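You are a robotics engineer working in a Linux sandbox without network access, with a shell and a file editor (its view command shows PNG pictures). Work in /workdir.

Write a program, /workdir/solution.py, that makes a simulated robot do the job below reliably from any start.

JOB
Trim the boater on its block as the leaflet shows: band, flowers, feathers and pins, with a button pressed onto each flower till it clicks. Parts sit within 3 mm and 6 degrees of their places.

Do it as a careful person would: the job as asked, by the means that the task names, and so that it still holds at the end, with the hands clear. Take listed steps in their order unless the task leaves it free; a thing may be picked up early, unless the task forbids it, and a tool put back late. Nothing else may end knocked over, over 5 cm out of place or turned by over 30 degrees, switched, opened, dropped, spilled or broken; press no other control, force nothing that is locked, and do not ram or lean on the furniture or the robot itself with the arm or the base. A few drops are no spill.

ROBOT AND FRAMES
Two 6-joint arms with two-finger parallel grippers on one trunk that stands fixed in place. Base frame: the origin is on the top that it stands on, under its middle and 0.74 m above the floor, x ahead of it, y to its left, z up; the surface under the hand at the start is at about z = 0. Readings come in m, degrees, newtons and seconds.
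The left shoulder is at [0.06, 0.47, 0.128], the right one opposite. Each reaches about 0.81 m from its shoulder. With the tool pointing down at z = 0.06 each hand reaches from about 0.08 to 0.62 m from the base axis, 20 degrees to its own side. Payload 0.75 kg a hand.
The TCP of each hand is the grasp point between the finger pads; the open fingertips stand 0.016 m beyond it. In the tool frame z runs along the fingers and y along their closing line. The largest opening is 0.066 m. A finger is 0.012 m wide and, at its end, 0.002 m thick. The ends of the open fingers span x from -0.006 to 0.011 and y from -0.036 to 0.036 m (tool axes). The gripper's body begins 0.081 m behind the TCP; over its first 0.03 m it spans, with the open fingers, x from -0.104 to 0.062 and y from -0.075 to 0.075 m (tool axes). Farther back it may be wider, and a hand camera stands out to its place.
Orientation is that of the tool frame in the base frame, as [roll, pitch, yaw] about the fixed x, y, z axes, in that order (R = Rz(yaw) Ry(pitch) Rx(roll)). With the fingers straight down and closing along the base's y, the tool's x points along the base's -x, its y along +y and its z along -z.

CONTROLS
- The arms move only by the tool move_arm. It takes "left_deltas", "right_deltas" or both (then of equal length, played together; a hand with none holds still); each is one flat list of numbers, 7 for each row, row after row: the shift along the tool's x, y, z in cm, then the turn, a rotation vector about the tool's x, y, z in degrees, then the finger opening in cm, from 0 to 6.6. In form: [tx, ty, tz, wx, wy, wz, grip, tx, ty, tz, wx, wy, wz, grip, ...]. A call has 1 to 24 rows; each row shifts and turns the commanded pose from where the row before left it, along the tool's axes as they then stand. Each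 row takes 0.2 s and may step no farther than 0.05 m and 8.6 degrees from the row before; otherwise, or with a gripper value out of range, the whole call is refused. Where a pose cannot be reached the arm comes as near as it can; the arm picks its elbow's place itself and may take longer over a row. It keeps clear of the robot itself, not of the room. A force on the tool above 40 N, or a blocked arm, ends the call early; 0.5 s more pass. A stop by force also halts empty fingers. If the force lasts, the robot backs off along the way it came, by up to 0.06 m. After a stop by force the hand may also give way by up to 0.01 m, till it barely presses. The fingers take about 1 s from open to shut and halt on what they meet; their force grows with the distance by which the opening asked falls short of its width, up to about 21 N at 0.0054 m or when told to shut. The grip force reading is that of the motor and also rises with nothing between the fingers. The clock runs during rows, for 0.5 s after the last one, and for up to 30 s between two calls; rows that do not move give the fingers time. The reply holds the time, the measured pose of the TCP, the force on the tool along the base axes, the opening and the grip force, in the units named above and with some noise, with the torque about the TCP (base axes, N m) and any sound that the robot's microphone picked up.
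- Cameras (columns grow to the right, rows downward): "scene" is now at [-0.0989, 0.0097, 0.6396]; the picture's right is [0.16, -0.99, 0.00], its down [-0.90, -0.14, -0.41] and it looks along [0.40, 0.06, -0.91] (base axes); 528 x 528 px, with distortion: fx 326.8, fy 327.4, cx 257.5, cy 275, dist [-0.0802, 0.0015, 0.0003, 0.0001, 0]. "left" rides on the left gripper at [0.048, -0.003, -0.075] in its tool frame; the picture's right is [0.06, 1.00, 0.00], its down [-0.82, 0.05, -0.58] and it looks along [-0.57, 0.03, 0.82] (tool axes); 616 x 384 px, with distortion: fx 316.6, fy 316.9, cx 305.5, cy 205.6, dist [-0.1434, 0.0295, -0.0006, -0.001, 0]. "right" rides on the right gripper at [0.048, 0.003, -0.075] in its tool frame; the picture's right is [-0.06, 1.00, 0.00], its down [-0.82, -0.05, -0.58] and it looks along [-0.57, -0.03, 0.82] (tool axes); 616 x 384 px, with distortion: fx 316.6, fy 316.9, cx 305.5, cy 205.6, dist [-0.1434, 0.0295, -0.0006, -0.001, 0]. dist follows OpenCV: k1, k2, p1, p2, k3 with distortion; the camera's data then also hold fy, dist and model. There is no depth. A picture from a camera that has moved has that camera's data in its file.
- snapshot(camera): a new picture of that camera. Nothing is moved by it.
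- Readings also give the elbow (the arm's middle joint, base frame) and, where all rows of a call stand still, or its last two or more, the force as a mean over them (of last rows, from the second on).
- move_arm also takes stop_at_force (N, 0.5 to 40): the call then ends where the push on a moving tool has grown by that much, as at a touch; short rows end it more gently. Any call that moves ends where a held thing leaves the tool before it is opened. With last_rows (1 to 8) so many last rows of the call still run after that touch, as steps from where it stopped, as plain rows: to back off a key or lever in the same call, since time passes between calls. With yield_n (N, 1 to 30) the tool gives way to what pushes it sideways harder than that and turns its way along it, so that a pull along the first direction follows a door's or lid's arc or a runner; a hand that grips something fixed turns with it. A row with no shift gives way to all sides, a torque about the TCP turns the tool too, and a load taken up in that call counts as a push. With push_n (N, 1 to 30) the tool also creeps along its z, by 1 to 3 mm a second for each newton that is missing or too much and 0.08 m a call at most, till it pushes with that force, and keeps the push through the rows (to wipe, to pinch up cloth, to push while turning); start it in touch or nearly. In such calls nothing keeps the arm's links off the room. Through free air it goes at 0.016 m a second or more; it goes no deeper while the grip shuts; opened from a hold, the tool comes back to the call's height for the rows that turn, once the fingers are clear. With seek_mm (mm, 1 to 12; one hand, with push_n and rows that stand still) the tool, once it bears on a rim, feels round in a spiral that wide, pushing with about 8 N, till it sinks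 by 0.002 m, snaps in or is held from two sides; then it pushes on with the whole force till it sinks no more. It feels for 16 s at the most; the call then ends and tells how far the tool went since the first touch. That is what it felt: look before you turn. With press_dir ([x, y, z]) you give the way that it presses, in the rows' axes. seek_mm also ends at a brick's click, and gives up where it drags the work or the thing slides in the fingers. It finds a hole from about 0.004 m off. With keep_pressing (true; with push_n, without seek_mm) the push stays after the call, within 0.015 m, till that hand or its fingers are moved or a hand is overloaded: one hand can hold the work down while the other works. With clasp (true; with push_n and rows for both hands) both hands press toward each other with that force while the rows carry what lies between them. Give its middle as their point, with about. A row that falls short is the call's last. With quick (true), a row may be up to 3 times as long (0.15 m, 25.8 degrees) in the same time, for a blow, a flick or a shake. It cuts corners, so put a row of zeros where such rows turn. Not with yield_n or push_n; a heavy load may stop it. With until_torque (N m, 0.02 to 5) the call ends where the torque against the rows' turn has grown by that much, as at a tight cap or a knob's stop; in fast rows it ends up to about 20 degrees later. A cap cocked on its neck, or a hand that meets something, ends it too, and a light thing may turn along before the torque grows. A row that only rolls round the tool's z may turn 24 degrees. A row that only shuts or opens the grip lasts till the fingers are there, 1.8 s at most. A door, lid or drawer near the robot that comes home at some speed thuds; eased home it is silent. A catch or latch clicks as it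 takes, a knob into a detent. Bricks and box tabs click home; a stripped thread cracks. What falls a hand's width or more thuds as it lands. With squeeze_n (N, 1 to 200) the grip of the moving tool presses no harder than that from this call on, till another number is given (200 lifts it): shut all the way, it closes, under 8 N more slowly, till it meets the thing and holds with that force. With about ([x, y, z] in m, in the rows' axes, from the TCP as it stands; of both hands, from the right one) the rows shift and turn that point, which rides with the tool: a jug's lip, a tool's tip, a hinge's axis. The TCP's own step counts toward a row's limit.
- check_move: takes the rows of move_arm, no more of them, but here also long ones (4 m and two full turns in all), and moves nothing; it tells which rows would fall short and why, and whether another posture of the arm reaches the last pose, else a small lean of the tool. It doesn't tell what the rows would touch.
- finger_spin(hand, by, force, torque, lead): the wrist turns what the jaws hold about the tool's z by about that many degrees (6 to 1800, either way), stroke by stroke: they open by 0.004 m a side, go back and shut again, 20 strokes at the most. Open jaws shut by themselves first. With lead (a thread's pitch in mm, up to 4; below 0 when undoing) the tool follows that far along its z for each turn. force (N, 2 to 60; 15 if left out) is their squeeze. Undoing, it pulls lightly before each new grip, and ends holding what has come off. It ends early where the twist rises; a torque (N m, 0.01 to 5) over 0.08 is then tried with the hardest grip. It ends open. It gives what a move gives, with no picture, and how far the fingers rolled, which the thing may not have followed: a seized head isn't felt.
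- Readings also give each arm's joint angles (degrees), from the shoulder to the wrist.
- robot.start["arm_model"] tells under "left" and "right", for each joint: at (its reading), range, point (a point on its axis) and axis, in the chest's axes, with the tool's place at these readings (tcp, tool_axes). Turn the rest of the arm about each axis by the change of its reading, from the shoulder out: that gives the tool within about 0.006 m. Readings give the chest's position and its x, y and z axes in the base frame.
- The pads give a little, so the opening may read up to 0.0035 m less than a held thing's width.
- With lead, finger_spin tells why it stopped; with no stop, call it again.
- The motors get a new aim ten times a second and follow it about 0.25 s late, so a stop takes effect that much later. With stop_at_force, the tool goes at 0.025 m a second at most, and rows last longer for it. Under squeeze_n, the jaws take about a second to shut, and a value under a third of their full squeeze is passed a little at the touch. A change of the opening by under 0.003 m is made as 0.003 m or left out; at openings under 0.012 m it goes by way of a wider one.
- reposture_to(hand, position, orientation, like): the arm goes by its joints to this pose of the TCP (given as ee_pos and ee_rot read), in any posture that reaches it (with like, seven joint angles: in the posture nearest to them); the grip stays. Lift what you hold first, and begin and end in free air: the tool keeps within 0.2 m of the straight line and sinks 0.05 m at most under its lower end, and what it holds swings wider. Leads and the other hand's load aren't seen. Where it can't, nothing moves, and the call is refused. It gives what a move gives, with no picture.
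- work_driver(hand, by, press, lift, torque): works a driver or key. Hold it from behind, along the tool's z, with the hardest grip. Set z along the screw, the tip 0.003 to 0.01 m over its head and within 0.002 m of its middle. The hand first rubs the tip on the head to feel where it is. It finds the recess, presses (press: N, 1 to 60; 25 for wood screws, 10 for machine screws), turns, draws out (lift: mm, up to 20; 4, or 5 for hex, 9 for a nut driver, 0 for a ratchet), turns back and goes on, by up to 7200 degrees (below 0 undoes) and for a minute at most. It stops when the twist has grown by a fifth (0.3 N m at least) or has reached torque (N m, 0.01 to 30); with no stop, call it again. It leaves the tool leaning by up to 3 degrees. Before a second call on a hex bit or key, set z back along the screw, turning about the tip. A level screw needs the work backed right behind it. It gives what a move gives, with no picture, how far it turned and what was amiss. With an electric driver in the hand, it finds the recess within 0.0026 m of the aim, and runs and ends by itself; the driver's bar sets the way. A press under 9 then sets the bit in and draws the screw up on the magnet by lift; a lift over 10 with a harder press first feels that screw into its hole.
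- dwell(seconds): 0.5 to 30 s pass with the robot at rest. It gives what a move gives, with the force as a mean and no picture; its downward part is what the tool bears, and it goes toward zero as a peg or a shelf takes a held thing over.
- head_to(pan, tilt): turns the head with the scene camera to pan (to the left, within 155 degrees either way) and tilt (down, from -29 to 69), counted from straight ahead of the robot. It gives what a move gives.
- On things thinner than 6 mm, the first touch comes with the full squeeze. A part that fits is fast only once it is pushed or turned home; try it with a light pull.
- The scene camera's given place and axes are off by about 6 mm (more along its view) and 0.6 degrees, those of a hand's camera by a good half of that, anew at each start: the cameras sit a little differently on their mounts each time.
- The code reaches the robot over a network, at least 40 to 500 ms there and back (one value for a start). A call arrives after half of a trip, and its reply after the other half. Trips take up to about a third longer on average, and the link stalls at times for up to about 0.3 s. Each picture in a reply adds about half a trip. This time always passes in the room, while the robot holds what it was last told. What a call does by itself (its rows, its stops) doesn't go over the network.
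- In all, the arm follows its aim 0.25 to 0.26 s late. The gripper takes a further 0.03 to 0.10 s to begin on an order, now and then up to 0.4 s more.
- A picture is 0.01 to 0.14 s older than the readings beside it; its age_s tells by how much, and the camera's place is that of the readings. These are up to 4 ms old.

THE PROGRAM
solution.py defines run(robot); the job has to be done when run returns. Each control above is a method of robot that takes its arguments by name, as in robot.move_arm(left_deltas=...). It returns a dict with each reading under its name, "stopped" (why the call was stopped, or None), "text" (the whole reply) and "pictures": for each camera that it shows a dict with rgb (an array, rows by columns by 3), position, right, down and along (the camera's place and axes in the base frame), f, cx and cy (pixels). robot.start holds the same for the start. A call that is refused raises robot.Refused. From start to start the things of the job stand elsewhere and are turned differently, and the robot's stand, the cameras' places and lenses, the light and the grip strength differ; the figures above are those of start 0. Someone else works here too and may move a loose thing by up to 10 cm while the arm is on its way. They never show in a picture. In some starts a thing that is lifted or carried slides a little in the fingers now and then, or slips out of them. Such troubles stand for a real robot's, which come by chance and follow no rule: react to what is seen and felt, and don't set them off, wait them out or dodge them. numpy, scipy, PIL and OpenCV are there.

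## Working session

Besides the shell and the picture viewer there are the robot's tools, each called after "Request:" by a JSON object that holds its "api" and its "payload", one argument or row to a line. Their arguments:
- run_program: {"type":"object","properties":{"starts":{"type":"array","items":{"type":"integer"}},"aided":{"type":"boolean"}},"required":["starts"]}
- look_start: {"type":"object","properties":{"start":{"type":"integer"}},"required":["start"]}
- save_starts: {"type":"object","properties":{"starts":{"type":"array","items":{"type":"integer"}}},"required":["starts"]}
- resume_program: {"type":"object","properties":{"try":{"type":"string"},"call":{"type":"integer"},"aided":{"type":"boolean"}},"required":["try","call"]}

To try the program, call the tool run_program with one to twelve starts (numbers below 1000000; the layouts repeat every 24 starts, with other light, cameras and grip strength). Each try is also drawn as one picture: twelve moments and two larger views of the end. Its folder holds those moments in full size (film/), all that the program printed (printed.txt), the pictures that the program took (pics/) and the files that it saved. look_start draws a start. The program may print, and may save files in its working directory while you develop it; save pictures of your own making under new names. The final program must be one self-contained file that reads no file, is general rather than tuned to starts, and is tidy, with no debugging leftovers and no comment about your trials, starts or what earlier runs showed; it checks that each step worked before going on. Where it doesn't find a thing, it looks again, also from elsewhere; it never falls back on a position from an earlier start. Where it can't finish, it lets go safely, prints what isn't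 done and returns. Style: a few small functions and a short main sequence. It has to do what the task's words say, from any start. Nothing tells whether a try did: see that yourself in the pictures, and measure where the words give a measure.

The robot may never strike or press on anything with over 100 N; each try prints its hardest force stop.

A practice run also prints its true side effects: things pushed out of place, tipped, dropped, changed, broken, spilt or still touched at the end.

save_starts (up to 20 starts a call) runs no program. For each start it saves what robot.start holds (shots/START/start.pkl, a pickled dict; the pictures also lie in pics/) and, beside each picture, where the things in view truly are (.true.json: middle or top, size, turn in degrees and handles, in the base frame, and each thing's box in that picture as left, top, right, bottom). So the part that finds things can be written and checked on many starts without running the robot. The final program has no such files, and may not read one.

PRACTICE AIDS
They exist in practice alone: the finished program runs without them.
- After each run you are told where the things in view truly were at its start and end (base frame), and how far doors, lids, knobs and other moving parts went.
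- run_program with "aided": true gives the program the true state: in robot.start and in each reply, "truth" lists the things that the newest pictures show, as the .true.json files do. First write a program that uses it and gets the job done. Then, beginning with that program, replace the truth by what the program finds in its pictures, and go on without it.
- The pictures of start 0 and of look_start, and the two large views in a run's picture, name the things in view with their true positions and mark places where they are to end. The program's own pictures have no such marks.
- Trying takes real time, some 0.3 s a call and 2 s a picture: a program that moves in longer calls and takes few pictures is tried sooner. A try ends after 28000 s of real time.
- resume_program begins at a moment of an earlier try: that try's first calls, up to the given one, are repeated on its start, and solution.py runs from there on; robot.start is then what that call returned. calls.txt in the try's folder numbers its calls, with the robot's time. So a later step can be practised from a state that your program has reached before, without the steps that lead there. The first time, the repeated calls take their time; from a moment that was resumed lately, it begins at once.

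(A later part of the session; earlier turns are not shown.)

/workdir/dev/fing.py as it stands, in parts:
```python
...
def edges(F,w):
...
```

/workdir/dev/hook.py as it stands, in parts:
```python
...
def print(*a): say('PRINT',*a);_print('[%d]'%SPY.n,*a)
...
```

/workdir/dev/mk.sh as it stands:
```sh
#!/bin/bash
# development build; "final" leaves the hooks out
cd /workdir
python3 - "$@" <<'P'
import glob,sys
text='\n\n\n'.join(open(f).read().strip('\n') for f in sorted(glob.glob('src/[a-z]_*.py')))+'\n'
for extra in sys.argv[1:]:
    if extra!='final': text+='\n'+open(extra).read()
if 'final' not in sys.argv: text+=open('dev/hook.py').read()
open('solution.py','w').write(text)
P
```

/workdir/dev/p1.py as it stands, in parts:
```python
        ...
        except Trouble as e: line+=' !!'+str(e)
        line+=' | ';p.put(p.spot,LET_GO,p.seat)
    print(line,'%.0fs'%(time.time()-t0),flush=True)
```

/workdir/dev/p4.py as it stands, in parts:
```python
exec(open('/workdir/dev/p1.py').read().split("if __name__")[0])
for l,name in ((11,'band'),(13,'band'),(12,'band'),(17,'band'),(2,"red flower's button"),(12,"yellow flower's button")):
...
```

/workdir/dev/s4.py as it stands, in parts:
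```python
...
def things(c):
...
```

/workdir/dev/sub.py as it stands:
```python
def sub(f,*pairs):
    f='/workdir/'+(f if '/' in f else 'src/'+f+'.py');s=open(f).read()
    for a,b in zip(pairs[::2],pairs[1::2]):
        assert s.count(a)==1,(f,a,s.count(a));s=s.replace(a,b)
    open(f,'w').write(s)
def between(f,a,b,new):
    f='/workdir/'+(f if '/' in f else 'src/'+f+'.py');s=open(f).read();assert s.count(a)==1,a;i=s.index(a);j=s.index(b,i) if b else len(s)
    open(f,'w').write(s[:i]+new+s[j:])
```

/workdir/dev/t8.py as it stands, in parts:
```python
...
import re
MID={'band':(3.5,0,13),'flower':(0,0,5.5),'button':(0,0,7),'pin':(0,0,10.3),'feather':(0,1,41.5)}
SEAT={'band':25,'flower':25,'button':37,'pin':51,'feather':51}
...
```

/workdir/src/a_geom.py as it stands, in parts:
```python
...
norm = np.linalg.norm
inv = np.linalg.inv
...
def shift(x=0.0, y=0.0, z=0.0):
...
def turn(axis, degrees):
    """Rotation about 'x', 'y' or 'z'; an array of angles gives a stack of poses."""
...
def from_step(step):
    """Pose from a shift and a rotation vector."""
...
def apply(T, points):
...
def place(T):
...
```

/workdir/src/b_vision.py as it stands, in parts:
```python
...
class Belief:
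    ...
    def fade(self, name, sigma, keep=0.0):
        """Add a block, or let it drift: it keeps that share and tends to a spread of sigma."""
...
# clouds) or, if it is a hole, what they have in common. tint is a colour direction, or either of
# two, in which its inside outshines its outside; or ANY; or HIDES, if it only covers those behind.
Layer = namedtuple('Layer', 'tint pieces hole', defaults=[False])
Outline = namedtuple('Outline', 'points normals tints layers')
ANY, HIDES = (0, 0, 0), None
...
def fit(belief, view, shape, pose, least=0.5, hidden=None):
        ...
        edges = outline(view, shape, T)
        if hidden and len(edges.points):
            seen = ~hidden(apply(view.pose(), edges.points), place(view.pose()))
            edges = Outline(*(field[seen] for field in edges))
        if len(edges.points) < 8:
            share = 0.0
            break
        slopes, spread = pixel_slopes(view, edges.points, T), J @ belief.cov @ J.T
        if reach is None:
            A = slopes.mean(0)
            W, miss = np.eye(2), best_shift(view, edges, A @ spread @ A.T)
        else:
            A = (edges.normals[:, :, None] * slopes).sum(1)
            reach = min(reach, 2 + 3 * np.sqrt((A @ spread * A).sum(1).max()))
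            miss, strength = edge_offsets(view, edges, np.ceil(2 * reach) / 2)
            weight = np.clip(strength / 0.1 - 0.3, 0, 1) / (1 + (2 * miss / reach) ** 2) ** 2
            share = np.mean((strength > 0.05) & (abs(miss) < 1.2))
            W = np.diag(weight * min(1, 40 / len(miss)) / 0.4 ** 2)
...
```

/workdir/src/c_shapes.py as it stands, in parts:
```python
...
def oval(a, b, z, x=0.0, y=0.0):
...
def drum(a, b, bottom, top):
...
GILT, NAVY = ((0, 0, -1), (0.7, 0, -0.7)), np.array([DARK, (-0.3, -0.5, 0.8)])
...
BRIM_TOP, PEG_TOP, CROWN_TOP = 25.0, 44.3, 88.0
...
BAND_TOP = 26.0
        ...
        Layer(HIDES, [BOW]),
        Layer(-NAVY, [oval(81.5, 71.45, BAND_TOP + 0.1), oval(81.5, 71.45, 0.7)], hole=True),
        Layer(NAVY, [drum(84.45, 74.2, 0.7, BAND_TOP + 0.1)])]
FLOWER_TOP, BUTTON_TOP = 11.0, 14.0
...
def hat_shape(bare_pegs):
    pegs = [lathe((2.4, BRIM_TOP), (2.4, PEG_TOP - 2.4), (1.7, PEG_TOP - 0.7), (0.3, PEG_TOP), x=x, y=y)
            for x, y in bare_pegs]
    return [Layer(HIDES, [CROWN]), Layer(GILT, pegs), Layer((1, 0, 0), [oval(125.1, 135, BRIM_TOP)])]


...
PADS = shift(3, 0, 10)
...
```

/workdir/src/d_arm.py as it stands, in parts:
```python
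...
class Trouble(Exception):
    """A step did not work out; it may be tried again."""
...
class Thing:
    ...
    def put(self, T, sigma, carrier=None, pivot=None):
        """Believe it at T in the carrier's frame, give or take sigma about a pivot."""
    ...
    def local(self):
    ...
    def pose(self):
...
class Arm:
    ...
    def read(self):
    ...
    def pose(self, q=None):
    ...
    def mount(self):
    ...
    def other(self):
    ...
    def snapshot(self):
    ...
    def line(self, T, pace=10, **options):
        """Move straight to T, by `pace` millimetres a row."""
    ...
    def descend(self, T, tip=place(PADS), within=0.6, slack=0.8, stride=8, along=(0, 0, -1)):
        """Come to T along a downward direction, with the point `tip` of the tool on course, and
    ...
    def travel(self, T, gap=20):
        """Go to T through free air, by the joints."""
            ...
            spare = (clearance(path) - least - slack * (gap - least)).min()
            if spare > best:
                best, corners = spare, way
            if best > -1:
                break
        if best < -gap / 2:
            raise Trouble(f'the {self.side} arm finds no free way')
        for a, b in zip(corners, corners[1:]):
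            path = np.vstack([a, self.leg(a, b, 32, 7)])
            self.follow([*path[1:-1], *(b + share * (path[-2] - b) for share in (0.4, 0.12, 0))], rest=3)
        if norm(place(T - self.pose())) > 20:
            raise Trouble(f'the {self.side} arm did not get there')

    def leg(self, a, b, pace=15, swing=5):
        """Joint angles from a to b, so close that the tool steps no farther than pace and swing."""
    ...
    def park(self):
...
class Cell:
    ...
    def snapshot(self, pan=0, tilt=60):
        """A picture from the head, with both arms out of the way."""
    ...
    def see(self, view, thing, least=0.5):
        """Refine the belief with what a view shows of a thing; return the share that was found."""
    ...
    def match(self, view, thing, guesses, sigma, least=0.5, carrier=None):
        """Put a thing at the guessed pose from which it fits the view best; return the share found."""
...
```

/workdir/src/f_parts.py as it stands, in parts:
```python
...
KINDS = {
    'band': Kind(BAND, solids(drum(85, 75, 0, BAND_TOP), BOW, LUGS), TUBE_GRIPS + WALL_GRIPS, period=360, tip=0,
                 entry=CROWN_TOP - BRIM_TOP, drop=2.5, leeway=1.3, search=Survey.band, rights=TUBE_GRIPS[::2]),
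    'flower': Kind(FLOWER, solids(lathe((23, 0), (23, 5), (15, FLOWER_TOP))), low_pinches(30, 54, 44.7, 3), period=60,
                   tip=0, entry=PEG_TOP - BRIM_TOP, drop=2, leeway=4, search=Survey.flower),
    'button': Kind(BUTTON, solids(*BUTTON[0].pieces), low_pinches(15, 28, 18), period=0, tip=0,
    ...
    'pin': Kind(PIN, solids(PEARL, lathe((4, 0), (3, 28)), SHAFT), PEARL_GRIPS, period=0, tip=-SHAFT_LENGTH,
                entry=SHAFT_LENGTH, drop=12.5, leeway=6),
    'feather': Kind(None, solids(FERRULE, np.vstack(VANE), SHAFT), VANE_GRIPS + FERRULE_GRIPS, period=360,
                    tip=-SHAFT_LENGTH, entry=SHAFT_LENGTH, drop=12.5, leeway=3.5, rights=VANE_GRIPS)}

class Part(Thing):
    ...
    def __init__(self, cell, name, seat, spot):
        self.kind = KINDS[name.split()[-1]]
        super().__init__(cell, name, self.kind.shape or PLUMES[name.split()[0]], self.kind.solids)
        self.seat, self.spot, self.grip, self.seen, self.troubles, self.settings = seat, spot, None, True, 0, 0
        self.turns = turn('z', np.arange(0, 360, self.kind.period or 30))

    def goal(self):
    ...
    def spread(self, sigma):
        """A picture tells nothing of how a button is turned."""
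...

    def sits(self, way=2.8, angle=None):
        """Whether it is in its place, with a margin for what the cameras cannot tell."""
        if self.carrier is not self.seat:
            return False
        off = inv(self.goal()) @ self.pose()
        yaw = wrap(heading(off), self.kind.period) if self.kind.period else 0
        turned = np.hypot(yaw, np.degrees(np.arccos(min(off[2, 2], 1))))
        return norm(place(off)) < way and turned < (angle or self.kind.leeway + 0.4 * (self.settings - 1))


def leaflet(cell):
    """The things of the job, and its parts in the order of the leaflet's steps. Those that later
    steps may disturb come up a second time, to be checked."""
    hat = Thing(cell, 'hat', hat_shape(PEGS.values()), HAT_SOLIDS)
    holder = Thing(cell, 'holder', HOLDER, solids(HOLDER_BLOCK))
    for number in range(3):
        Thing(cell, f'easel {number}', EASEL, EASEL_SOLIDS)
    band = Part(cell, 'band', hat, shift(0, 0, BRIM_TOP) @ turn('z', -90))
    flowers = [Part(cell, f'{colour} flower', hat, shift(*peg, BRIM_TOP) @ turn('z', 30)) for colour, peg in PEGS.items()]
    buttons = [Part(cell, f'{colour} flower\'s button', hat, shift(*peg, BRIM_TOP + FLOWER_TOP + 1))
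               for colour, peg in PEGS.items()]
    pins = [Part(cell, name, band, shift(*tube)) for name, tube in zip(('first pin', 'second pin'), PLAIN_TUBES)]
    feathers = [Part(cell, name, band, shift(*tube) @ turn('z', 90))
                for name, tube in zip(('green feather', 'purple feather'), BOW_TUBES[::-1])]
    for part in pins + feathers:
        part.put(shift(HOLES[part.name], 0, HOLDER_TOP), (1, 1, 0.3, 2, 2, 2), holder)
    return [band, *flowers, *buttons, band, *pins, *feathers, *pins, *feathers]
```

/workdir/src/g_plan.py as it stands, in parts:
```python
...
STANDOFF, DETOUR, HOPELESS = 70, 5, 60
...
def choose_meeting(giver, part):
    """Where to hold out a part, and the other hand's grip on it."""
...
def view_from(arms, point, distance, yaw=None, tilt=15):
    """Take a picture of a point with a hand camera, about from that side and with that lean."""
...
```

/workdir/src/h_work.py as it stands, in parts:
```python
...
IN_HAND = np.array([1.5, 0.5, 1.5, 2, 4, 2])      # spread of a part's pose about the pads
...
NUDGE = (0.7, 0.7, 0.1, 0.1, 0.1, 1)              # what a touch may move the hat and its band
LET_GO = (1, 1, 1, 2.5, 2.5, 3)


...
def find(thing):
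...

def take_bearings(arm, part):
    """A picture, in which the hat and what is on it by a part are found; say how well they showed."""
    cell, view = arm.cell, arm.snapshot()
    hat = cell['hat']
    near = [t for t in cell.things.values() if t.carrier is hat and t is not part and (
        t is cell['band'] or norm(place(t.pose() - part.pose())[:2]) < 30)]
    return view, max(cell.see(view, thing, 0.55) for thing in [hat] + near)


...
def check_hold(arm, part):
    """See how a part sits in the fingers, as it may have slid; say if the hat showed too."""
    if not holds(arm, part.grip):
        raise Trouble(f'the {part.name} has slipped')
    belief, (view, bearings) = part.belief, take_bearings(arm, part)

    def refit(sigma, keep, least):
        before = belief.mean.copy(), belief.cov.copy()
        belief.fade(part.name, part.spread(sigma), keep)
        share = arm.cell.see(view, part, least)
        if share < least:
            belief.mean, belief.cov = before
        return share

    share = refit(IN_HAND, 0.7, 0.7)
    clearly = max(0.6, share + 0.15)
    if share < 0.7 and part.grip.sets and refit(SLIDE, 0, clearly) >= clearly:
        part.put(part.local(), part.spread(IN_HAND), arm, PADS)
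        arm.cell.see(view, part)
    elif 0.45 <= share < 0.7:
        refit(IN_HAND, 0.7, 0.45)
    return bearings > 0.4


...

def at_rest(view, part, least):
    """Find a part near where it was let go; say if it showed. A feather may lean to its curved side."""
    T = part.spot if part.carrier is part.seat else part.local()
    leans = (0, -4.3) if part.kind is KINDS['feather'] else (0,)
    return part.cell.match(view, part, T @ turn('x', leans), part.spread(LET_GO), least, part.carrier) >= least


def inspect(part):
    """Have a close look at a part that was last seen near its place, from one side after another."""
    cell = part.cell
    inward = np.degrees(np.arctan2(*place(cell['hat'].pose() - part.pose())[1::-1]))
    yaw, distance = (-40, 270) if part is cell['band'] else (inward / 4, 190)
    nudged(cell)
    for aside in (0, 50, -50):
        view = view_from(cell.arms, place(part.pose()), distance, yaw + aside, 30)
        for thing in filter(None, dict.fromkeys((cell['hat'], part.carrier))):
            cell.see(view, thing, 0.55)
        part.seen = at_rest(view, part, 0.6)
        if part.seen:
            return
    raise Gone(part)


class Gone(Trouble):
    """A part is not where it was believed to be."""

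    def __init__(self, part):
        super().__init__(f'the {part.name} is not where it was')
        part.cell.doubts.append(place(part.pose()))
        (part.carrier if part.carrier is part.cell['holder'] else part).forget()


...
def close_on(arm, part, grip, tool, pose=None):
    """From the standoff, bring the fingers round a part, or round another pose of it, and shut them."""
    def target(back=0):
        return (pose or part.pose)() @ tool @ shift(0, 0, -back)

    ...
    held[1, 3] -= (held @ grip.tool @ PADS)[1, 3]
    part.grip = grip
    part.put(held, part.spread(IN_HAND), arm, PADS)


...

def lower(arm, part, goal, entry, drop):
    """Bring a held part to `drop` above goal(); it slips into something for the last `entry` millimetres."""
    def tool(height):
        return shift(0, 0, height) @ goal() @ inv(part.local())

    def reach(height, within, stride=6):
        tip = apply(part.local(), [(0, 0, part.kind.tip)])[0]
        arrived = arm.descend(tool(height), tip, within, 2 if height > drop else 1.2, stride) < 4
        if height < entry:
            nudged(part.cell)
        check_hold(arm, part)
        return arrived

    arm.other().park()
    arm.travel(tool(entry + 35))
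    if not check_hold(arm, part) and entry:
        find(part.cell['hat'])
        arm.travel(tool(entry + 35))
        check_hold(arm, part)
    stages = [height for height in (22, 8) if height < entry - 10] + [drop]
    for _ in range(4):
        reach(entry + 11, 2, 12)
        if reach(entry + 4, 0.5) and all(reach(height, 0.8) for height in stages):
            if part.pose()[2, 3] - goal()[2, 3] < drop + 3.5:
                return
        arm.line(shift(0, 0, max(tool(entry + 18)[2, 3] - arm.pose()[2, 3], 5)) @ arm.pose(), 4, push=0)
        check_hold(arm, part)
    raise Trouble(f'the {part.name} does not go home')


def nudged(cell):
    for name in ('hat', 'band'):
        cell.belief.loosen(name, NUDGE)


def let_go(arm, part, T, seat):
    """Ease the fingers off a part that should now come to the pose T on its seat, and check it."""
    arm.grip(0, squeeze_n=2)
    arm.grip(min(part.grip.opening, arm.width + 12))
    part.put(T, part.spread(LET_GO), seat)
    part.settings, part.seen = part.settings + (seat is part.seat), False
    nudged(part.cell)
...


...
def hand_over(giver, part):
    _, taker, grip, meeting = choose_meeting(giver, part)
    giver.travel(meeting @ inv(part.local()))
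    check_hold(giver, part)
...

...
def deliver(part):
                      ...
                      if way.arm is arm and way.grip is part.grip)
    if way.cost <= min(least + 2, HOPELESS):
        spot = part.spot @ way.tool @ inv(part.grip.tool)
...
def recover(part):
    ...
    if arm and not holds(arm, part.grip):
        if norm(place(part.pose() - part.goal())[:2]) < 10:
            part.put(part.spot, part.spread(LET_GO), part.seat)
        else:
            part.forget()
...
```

View /workdir/pics/a.png

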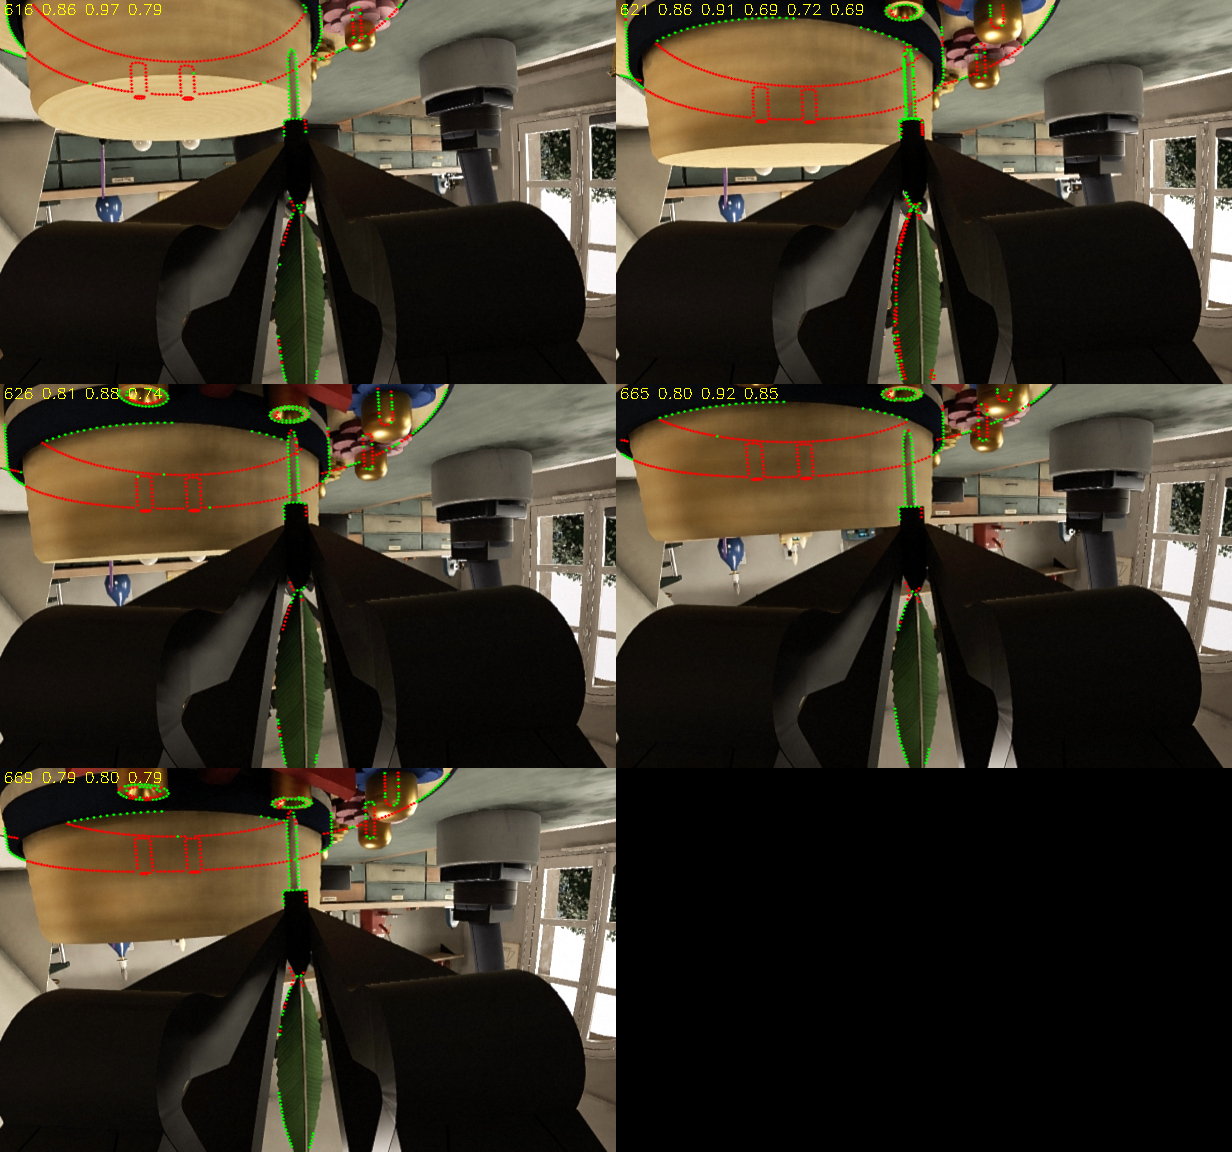

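```bash
cd /workdir && python3 - <<'E'
exec(open('dev/sub.py').read())
sub('b_vision','''# two, in which its inside outshines its outside; or ANY; or HIDES, if it only covers those behind.
Layer = namedtuple('Layer', 'tint pieces hole', defaults=[False])''',
'''# two, in which its inside outshines its outside; or ANY; or HIDES, if it only covers those behind.
# A layer that is nearly round is not trusted to tell the yaw.
Layer = namedtuple('Layer', 'tint pieces hole round', defaults=[False, False])''',
'''        if reach is None:
''','''        slopes[np.array([layer.round for layer in shape])[edges.layers], :, 5] = 0
        if reach is None:
''')
sub('c_shapes',"oval(81.5, 71.45, 0.7)], hole=True),","oval(81.5, 71.45, 0.7)], hole=True, round=True),",
"Layer(NAVY, [drum(84.45, 74.2, 0.7, BAND_TOP + 0.1)])]","Layer(NAVY, [drum(84.45, 74.2, 0.7, BAND_TOP + 0.1)], round=True)]",
"Layer((1, 0, 0), [oval(125.1, 135, BRIM_TOP)])]","Layer((1, 0, 0), [oval(125.1, 135, BRIM_TOP)], round=True)]")
sub('d_arm','''            path = np.vstack([a, self.leg(a, b, 32, 7)])
''','''            path, self.sag = np.vstack([a, self.leg(a, b, 32, 7)]), np.zeros(6)
''')
sub('f_parts',"drop=2.5, leeway=1.3","drop=2.5, leeway=0.8","tip=0, entry=PEG_TOP - BRIM_TOP, drop=2, leeway=4","tip=0, entry=PEG_TOP - BRIM_TOP, drop=5, leeway=4",
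"drop=12.5, leeway=6","drop=8, leeway=6","drop=12.5, leeway=3.5","drop=8, leeway=3.5",
'''        self.turns = turn(''','''        self.fumbled = False
        self.turns = turn(''',
'''    def sits(self, way=2.8, angle=None):
        """Whether it is in its place, with a margin for what the cameras cannot tell."""
''','''    def rest(self, T, seat):
        """Believe it let go at T on a seat, or on the table. A peg leaves a flower little play."""
        play = 0.4 if seat and self.kind is KINDS['flower'] else 1
        self.put(T, self.spread(np.array([play, play, 1, 2.5, 2.5, 3])), seat)

    def sits(self, way=2.8, angle=None):
        """Whether it is in its place, with a margin for what the cameras cannot tell."""
''',
"    return [band, *flowers, *buttons, band, *pins, *feathers, *pins, *feathers]",
"    return [band, *flowers, *(part for pair in zip(flowers, buttons) for part in pair), band, *(pins + feathers) * 2]")
sub('h_work','''LET_GO = (1, 1, 1, 2.5, 2.5, 3)
''','''SIGHT = PADS @ turn('y', -28)                     # its z is the camera's line of sight to the pads
ILLUSION = np.array([0, 0, 4, 5, 5, 0])           # what that camera may mistake about a slim part
''',
'''    """A picture, in which the hat and what is on it by a part are found; say how well they showed."""
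    cell, view = arm.cell, arm.snapshot()
    hat = cell['hat']
    near = [t for t in cell.things.values() if t.carrier is hat and t is not part and (
        t is cell['band'] or norm(place(t.pose() - part.pose())[:2]) < 30)]
    return view, max(cell.see(view, thing, 0.55) for thing in [hat] + near)
''','''    """A picture, in which the hat and the other parts on it are found; say how well they showed."""
    view = arm.snapshot()
    return view, see_hat(view, part)
''',
'''def take_bearings(arm, part):''','''def see_hat(view, part):
    cell, hat = part.cell, part.cell['hat']
    marks = [t for t in cell.things.values() if t.carrier is hat and t is not part and t.kind.period]
    return max(cell.see(view, thing, 0.55) for thing in [hat] + marks[::-1])


def take_bearings(arm, part):''',
'''    belief, (view, bearings) = part.belief, take_bearings(arm, part)

    def refit(sigma, keep, least):
        before = belief.mean.copy(), belief.cov.copy()
''','''    if part.kind.tip and not part.grip.sets:
        return False
    belief, (view, bearings) = part.belief, take_bearings(arm, part)
    view.pose = lambda: arm.pose() @ SIGHT @ from_step(belief['illusion']) @ inv(SIGHT) @ arm.mount()

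    def refit(sigma, keep, least):
        belief.fade('illusion', ILLUSION * (part.kind.tip or not part.kind.period) != 0) if False else None
        belief.fade('illusion', ILLUSION * part.slim)
        before = belief.mean.copy(), belief.cov.copy()
''',"        belief.fade('illusion', ILLUSION * (part.kind.tip or not part.kind.period) != 0) if False else None\n","",
'''        part.put(part.local(), part.spread(IN_HAND), arm, PADS)
        arm.cell.see(view, part)
''','''        part.put(part.local(), part.spread(IN_HAND), arm, PADS)
        refit(IN_HAND, 1, 0.45)
''')
between('h_work','def at_rest(','class Gone','''def at_rest(view, part, least):
    """Find a part near where it was let go; say if it showed. A feather may lean to its curved side,
    and a flower may have spun."""
    T, seat, shares = part.spot if part.carrier is part.seat else part.local(), part.carrier, []
    guesses = (T @ turn('x', (0, -4.3)) if part.kind is KINDS['feather'] else
               T @ turn('z', range(0, 60, 12)) if part.kind is KINDS['flower'] else [T])
    for guess in guesses:
        part.rest(guess, seat)
        shares.append(part.cell.see(view, part, 2))
    part.rest(guesses[np.argmax(shares)], seat)
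    return part.cell.see(view, part, least) >= least


def inspect(part):
    """Have a close look at a part that was last seen near its place, from one side after another."""
    cell = part.cell
    inward = np.degrees(np.arctan2(*place(cell['hat'].pose() - part.pose())[1::-1]))
    yaw, distance = (-40, 270) if part is cell['band'] else (inward / 4, 190)
    nudged(cell)
    for aside in (0, 50, -50):
        view = view_from(cell.arms, place(part.pose()), distance, yaw + aside, 30)
        see_hat(view, part)
        part.seen = at_rest(view, part, 0.6)
        if part.seen:
            return
    raise Gone(part)


''')
between('h_work','def lower(','def nudged','''def lower(arm, part, goal, entry, drop):
    """Bring a held part to `drop` above goal(); it slips into something for the last `entry` millimetres.
    A shaft that lands on the rim is tried nearer and farther, which is what the camera judges worst."""
    def tool(height, farther=0):
        T = shift(0, 0, height) @ goal() @ inv(part.local())
        sight = (T @ SIGHT)[:2, 2]
        return shift(*farther * sight / norm(sight)) @ T

    def reach(height, within, stride=6):
        tip = apply(part.local(), [(0, 0, part.kind.tip)])[0]
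        arrived = arm.descend(tool(height, farther), tip, within, 2 if height > drop else 1.2, stride) < 4
        if height < entry:
            nudged(part.cell)
        check_hold(arm, part)
        return arrived

    arm.other().park()
    arm.travel(tool(entry + 35))
    nudged(part.cell)
    if not check_hold(arm, part) and entry:
        find(part.cell['hat'])
        arm.travel(tool(entry + 35))
        check_hold(arm, part)
    stages = [height for height in (22, 8) if drop + 3 < height < entry - 10] + [drop]
    for farther in (0, 0, 2.2, -2.2) if part.kind.tip else (0, 0):
        reach(entry + 11, 2, 12)
        if reach(entry + 4, 0.5) and all(reach(height, 2) for height in stages):
            off = place(part.pose() - goal())
            if off[2] < drop + 3.5 and (part.kind.period or part.kind.tip or not entry or norm(off[:2]) < 2.3):
                return
        arm.line(shift(0, 0, max(tool(entry + 18)[2, 3] - arm.pose()[2, 3], 5)) @ arm.pose(), 4, push=0)
        check_hold(arm, part)
    part.fumbled = not part.kind.tip
    raise Trouble(f'the {part.name} does not go home')


''')
sub('h_work',"    part.put(T, part.spread(LET_GO), seat)\n","    part.rest(T, seat)\n",
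"    part.grip = grip\n","    part.grip, part.fumbled = grip, False\n",
"    if way.cost <= min(least + 2, HOPELESS):","    if way.cost <= min(least + 2, HOPELESS) and not part.fumbled:",
'''    _, taker, grip, meeting = choose_meeting(giver, part)
''','''    giver.other().park()
    _, taker, grip, meeting = choose_meeting(giver, part)
''',
'''        if norm(place(part.pose() - part.goal())[:2]) < 10:
            part.put(part.spot, part.spread(LET_GO), part.seat)
''','''        if norm(place(part.pose() - part.goal())) < 70:
            part.rest(part.spot, part.seat)
''')
sub('f_parts',"        self.fumbled = False\n","        self.fumbled, self.slim = False, self.kind.tip != 0 or self.kind.period == 0\n")
sub('dev/hook.py',"'feather':(0,1,41.5)","'feather':(0,2.7,41.5)")
sub('dev/t8.py',"'feather':(0,1,41.5)","'feather':(0,2.7,41.5)")
sub('dev/p1.py',"p.put(p.spot,LET_GO,p.seat)","p.rest(p.spot,p.seat)")
E
grep -n LET_GO src/*.py; sed -n '/^def check_hold/,/^def first_look/p' src/h_work.py; grep -B3 -A12 "not where it was" runs/027_start10[34]/log.txt | grep -v descend | cut -c19-190 | head -40
```

```text
def check_hold(arm, part):
    """See how a part sits in the fingers, as it may have slid; say if the hat showed too."""
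    if not holds(arm, part.grip):
        raise Trouble(f'the {part.name} has slipped')
    if part.kind.tip and not part.grip.sets:
        return False
    belief, (view, bearings) = part.belief, take_bearings(arm, part)
    view.pose = lambda: arm.pose() @ SIGHT @ from_step(belief['illusion']) @ inv(SIGHT) @ arm.mount()

    def refit(sigma, keep, least):
        belief.fade('illusion', ILLUSION * part.slim)
        before = belief.mean.copy(), belief.cov.copy()
        belief.fade(part.name, part.spread(sigma), keep)
        share = arm.cell.see(view, part, least)
        if share < least:
            belief.mean, belief.cov = before
        return share

    share = refit(IN_HAND, 0.7, 0.7)
    clearly = max(0.6, share + 0.15)
    if share < 0.7 and part.grip.sets and refit(SLIDE, 0, clearly) >= clearly:
        part.put(part.local(), part.spread(IN_HAND), arm, PADS)
        refit(IN_HAND, 1, 0.45)
    elif 0.45 <= share < 0.7:
        refit(IN_HAND, 0.7, 0.45)
    return bearings > 0.4


def first_look(arm, part):
log.txt-[469]   !! move_arm heard: snap
log.txt-[470]  pressed
log.txt-[470] GRIP blue flower's button left 1 6.1
log.txt:[474] PRINT the blue flower's button is not where it was; trying again
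log.txt-[477] survey hath(342,24) holh(397,365) eas0(678,315) eas1(492,-643) eas2(502,-135) blub(456,-212)
log.txt-[477] GRIP blue flower's button right 0 6.1
log.txt-[479]    first r 0.88(1.1) 1.00(1.7) blue flower's button [ 457.9 -211.9   -0. ] yaw -6.9 tilt 0.0 TRUE [ 458. -218.    7.] -130.0 0
log.txt-[479] GRIP blue flower's button right 0 5.6
log.txt-[481]    first r 0.79(0.6) 0.83(0.3) blue flower's button [ 458.1 -211.8   -0. ] yaw 54.5 tilt 0.0 TRUE [ 458. -218.    7.] -130.0 0
log.txt-[481] GRIP blue flower's button right 0 5.2
log.txt-[483]    glance r 0.58(0.8) 0.00(0.0) 0.93(0.4) blue flower's button [ 458.  -211.7   -0.1] yaw 41.8 tilt 0.0 TRUE [ 458. -218.    7.] -130.0 0
log.txt-[488]  closed 16.9 [ 0.4 -0.  -0.1 -0.1  0.   0.1]
log.txt-[491]    hold r 0.78(0.5) 0.67(0.9) 1.00(1.2) blue flower's button [ 458.4 -212.5   68. ] yaw 131.7 tilt 0.0 TRUE [ 457. -218.   76.] -130.0 0 | in hand [-0.   0.2 
log.txt-[495]    hold r 0.93(0.9) 0.96(0.7) 0.96(0.3) 1.00(0.3) blue flower's button [280.9 -62.5  80.6] yaw -151.0 tilt 0.1 TRUE [279. -68.  87.] -44.0 0 | in hand [-0.   

log.txt-[370]    first r 0.00(0.0) 0.97(1.7) yellow flower's button [ 457.6 -245.7   -0. ] yaw -21.4 tilt 0.0 TRUE [ 466. -246.    7.] -162.0 0
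log.txt-[370] GRIP yellow flower's button right 1 7.7
log.txt-[372]    glance r 0.00(0.0) 0.00(0.0) 0.00(0.0) yellow flower's button [ 457.6 -245.7   -0. ] yaw -21.4 tilt 0.0 TRUE [ 443. -187.    7.] -169.0 0
log.txt:[374] PRINT the yellow flower's button is not where it was; trying again
log.txt-[377] survey hath(332,69) holh(422,403) eas0(481,-599) eas1(662,359) eas2(483,-115) yelb(432,-186) pinb(234,-133) blub(282,-144)
log.txt-[377] GRIP yellow flower's button right 1 8.3
log.txt-[379]    first r 1.00(1.1) 0.97(1.7) yellow flower's button [ 433.9 -187.     0. ] yaw 14.9 tilt 0.0 TRUE [ 443. -187.    7.] -169.0 0
log.txt-[379] GRIP yellow flower's button right 1 8.0
log.txt-[381]    glance r 0.00(0.0) 0.00(0.0) 1.00(0.3) yellow flower's button [ 433.8 -186.9   -0. ] yaw 15.4 tilt 0.0 TRUE [ 443. -187.    7.] -169.0 0
log.txt-[387]  closed 16.6 [ 0.1 -0.  -0.5 -0.1 -0.4 -0.2]
log.txt-[390]    hold r 0.88(0.7) 0.00(0.0) 1.00(0.3) yellow flower's button [ 415.6 -191.3   67. ] yaw 15.4 tilt 0.7 TRUE [ 425. -191.   74.] -169.0 1 | in hand [ 0.2 -0. 
log.txt-[394]    hold r 0.96(1.1) 0.78(0.9) 0.90(0.8) 0.97(0.5) yellow flower's button [238.4 102.6  78.8] yaw 30.2 tilt 0.2 TRUE [248. 104.  85.] -154.0 0 | in hand [ 0.4 
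log.txt-[398]    hold r 0.96(0.5) 0.82(0.3) 0.85(0.2) 1.00(0.4) yellow flower's button [236.7 104.1  57.9] yaw 30.6 tilt 0.5 TRUE [246. 105.  65.] -154.0 1 | in hand [ 0.6 
```

```bash
cd /workdir && python3 - <<'E'
exec(open('dev/sub.py').read())
sub('h_work','''        if height < entry:
            nudged(part.cell)
        check_hold(arm, part)
        return arrived

    arm.other().park()
    arm.travel(tool(entry + 35))
    nudged(part.cell)
    if not check_hold(arm, part) and entry:
        find(part.cell['hat'])
        arm.travel(tool(entry + 35))
        check_hold(arm, part)
''','''        if height < entry:
            nudged(part.cell)
        look(height)
        return arrived

    def look(height):
        if not check_hold(arm, part) and height > entry > 0:
            find(part.cell['hat'])
            raise Trouble('the hat was not where it was believed')

    arm.other().park()
    arm.travel(tool(entry + 35))
    nudged(part.cell)
    look(entry + 35)
''',"all(reach(height, 2) for","all(reach(height, 1.2) for",
"(part.kind.period or part.kind.tip or not entry or norm(off[:2]) < 2.3)","(norm(off[:2]) < 2.5 or part.kind.tip)")
E
dev/mk.sh; python3 - <<'E'
exec(open('/workdir/dev/t4.py').read().split("if __name__")[0])
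import re
# how often the hat failed to show above the seats
for R in sorted(glob.glob('/workdir/runs/027*')):
    low=[]
    for l in open(R+'/log.txt'):
        m=re.match(r'\[(\d+)\]\s+hold (.) ([\d.]+)\([\d.]+\) ([\d.]+)\(.*\) ([a-z\' ]+) \[(.*?)\]',l)
        if m and max(float(m[3]),float(m[4]))<.6 and np.array(m[6].split(),float)[2]<125: low.append((m[1],m[5][-6:],np.array(m[6].split(),float).astype(int).tolist()))
    print(R[-8:],[x for x in low if 190<x[2][0]<400 and abs(x[2][1]-30)<190])
E
```

```text
start100 [('86', 'flower', [247, -39, 66])]
start101 [('492', 'nd pin', [358, 194, 84])]
start102 []
start103 []
start104 []
_start50 [('553', 'nd pin', [369, 218, 82])]
_start59 []
_start61 []
```

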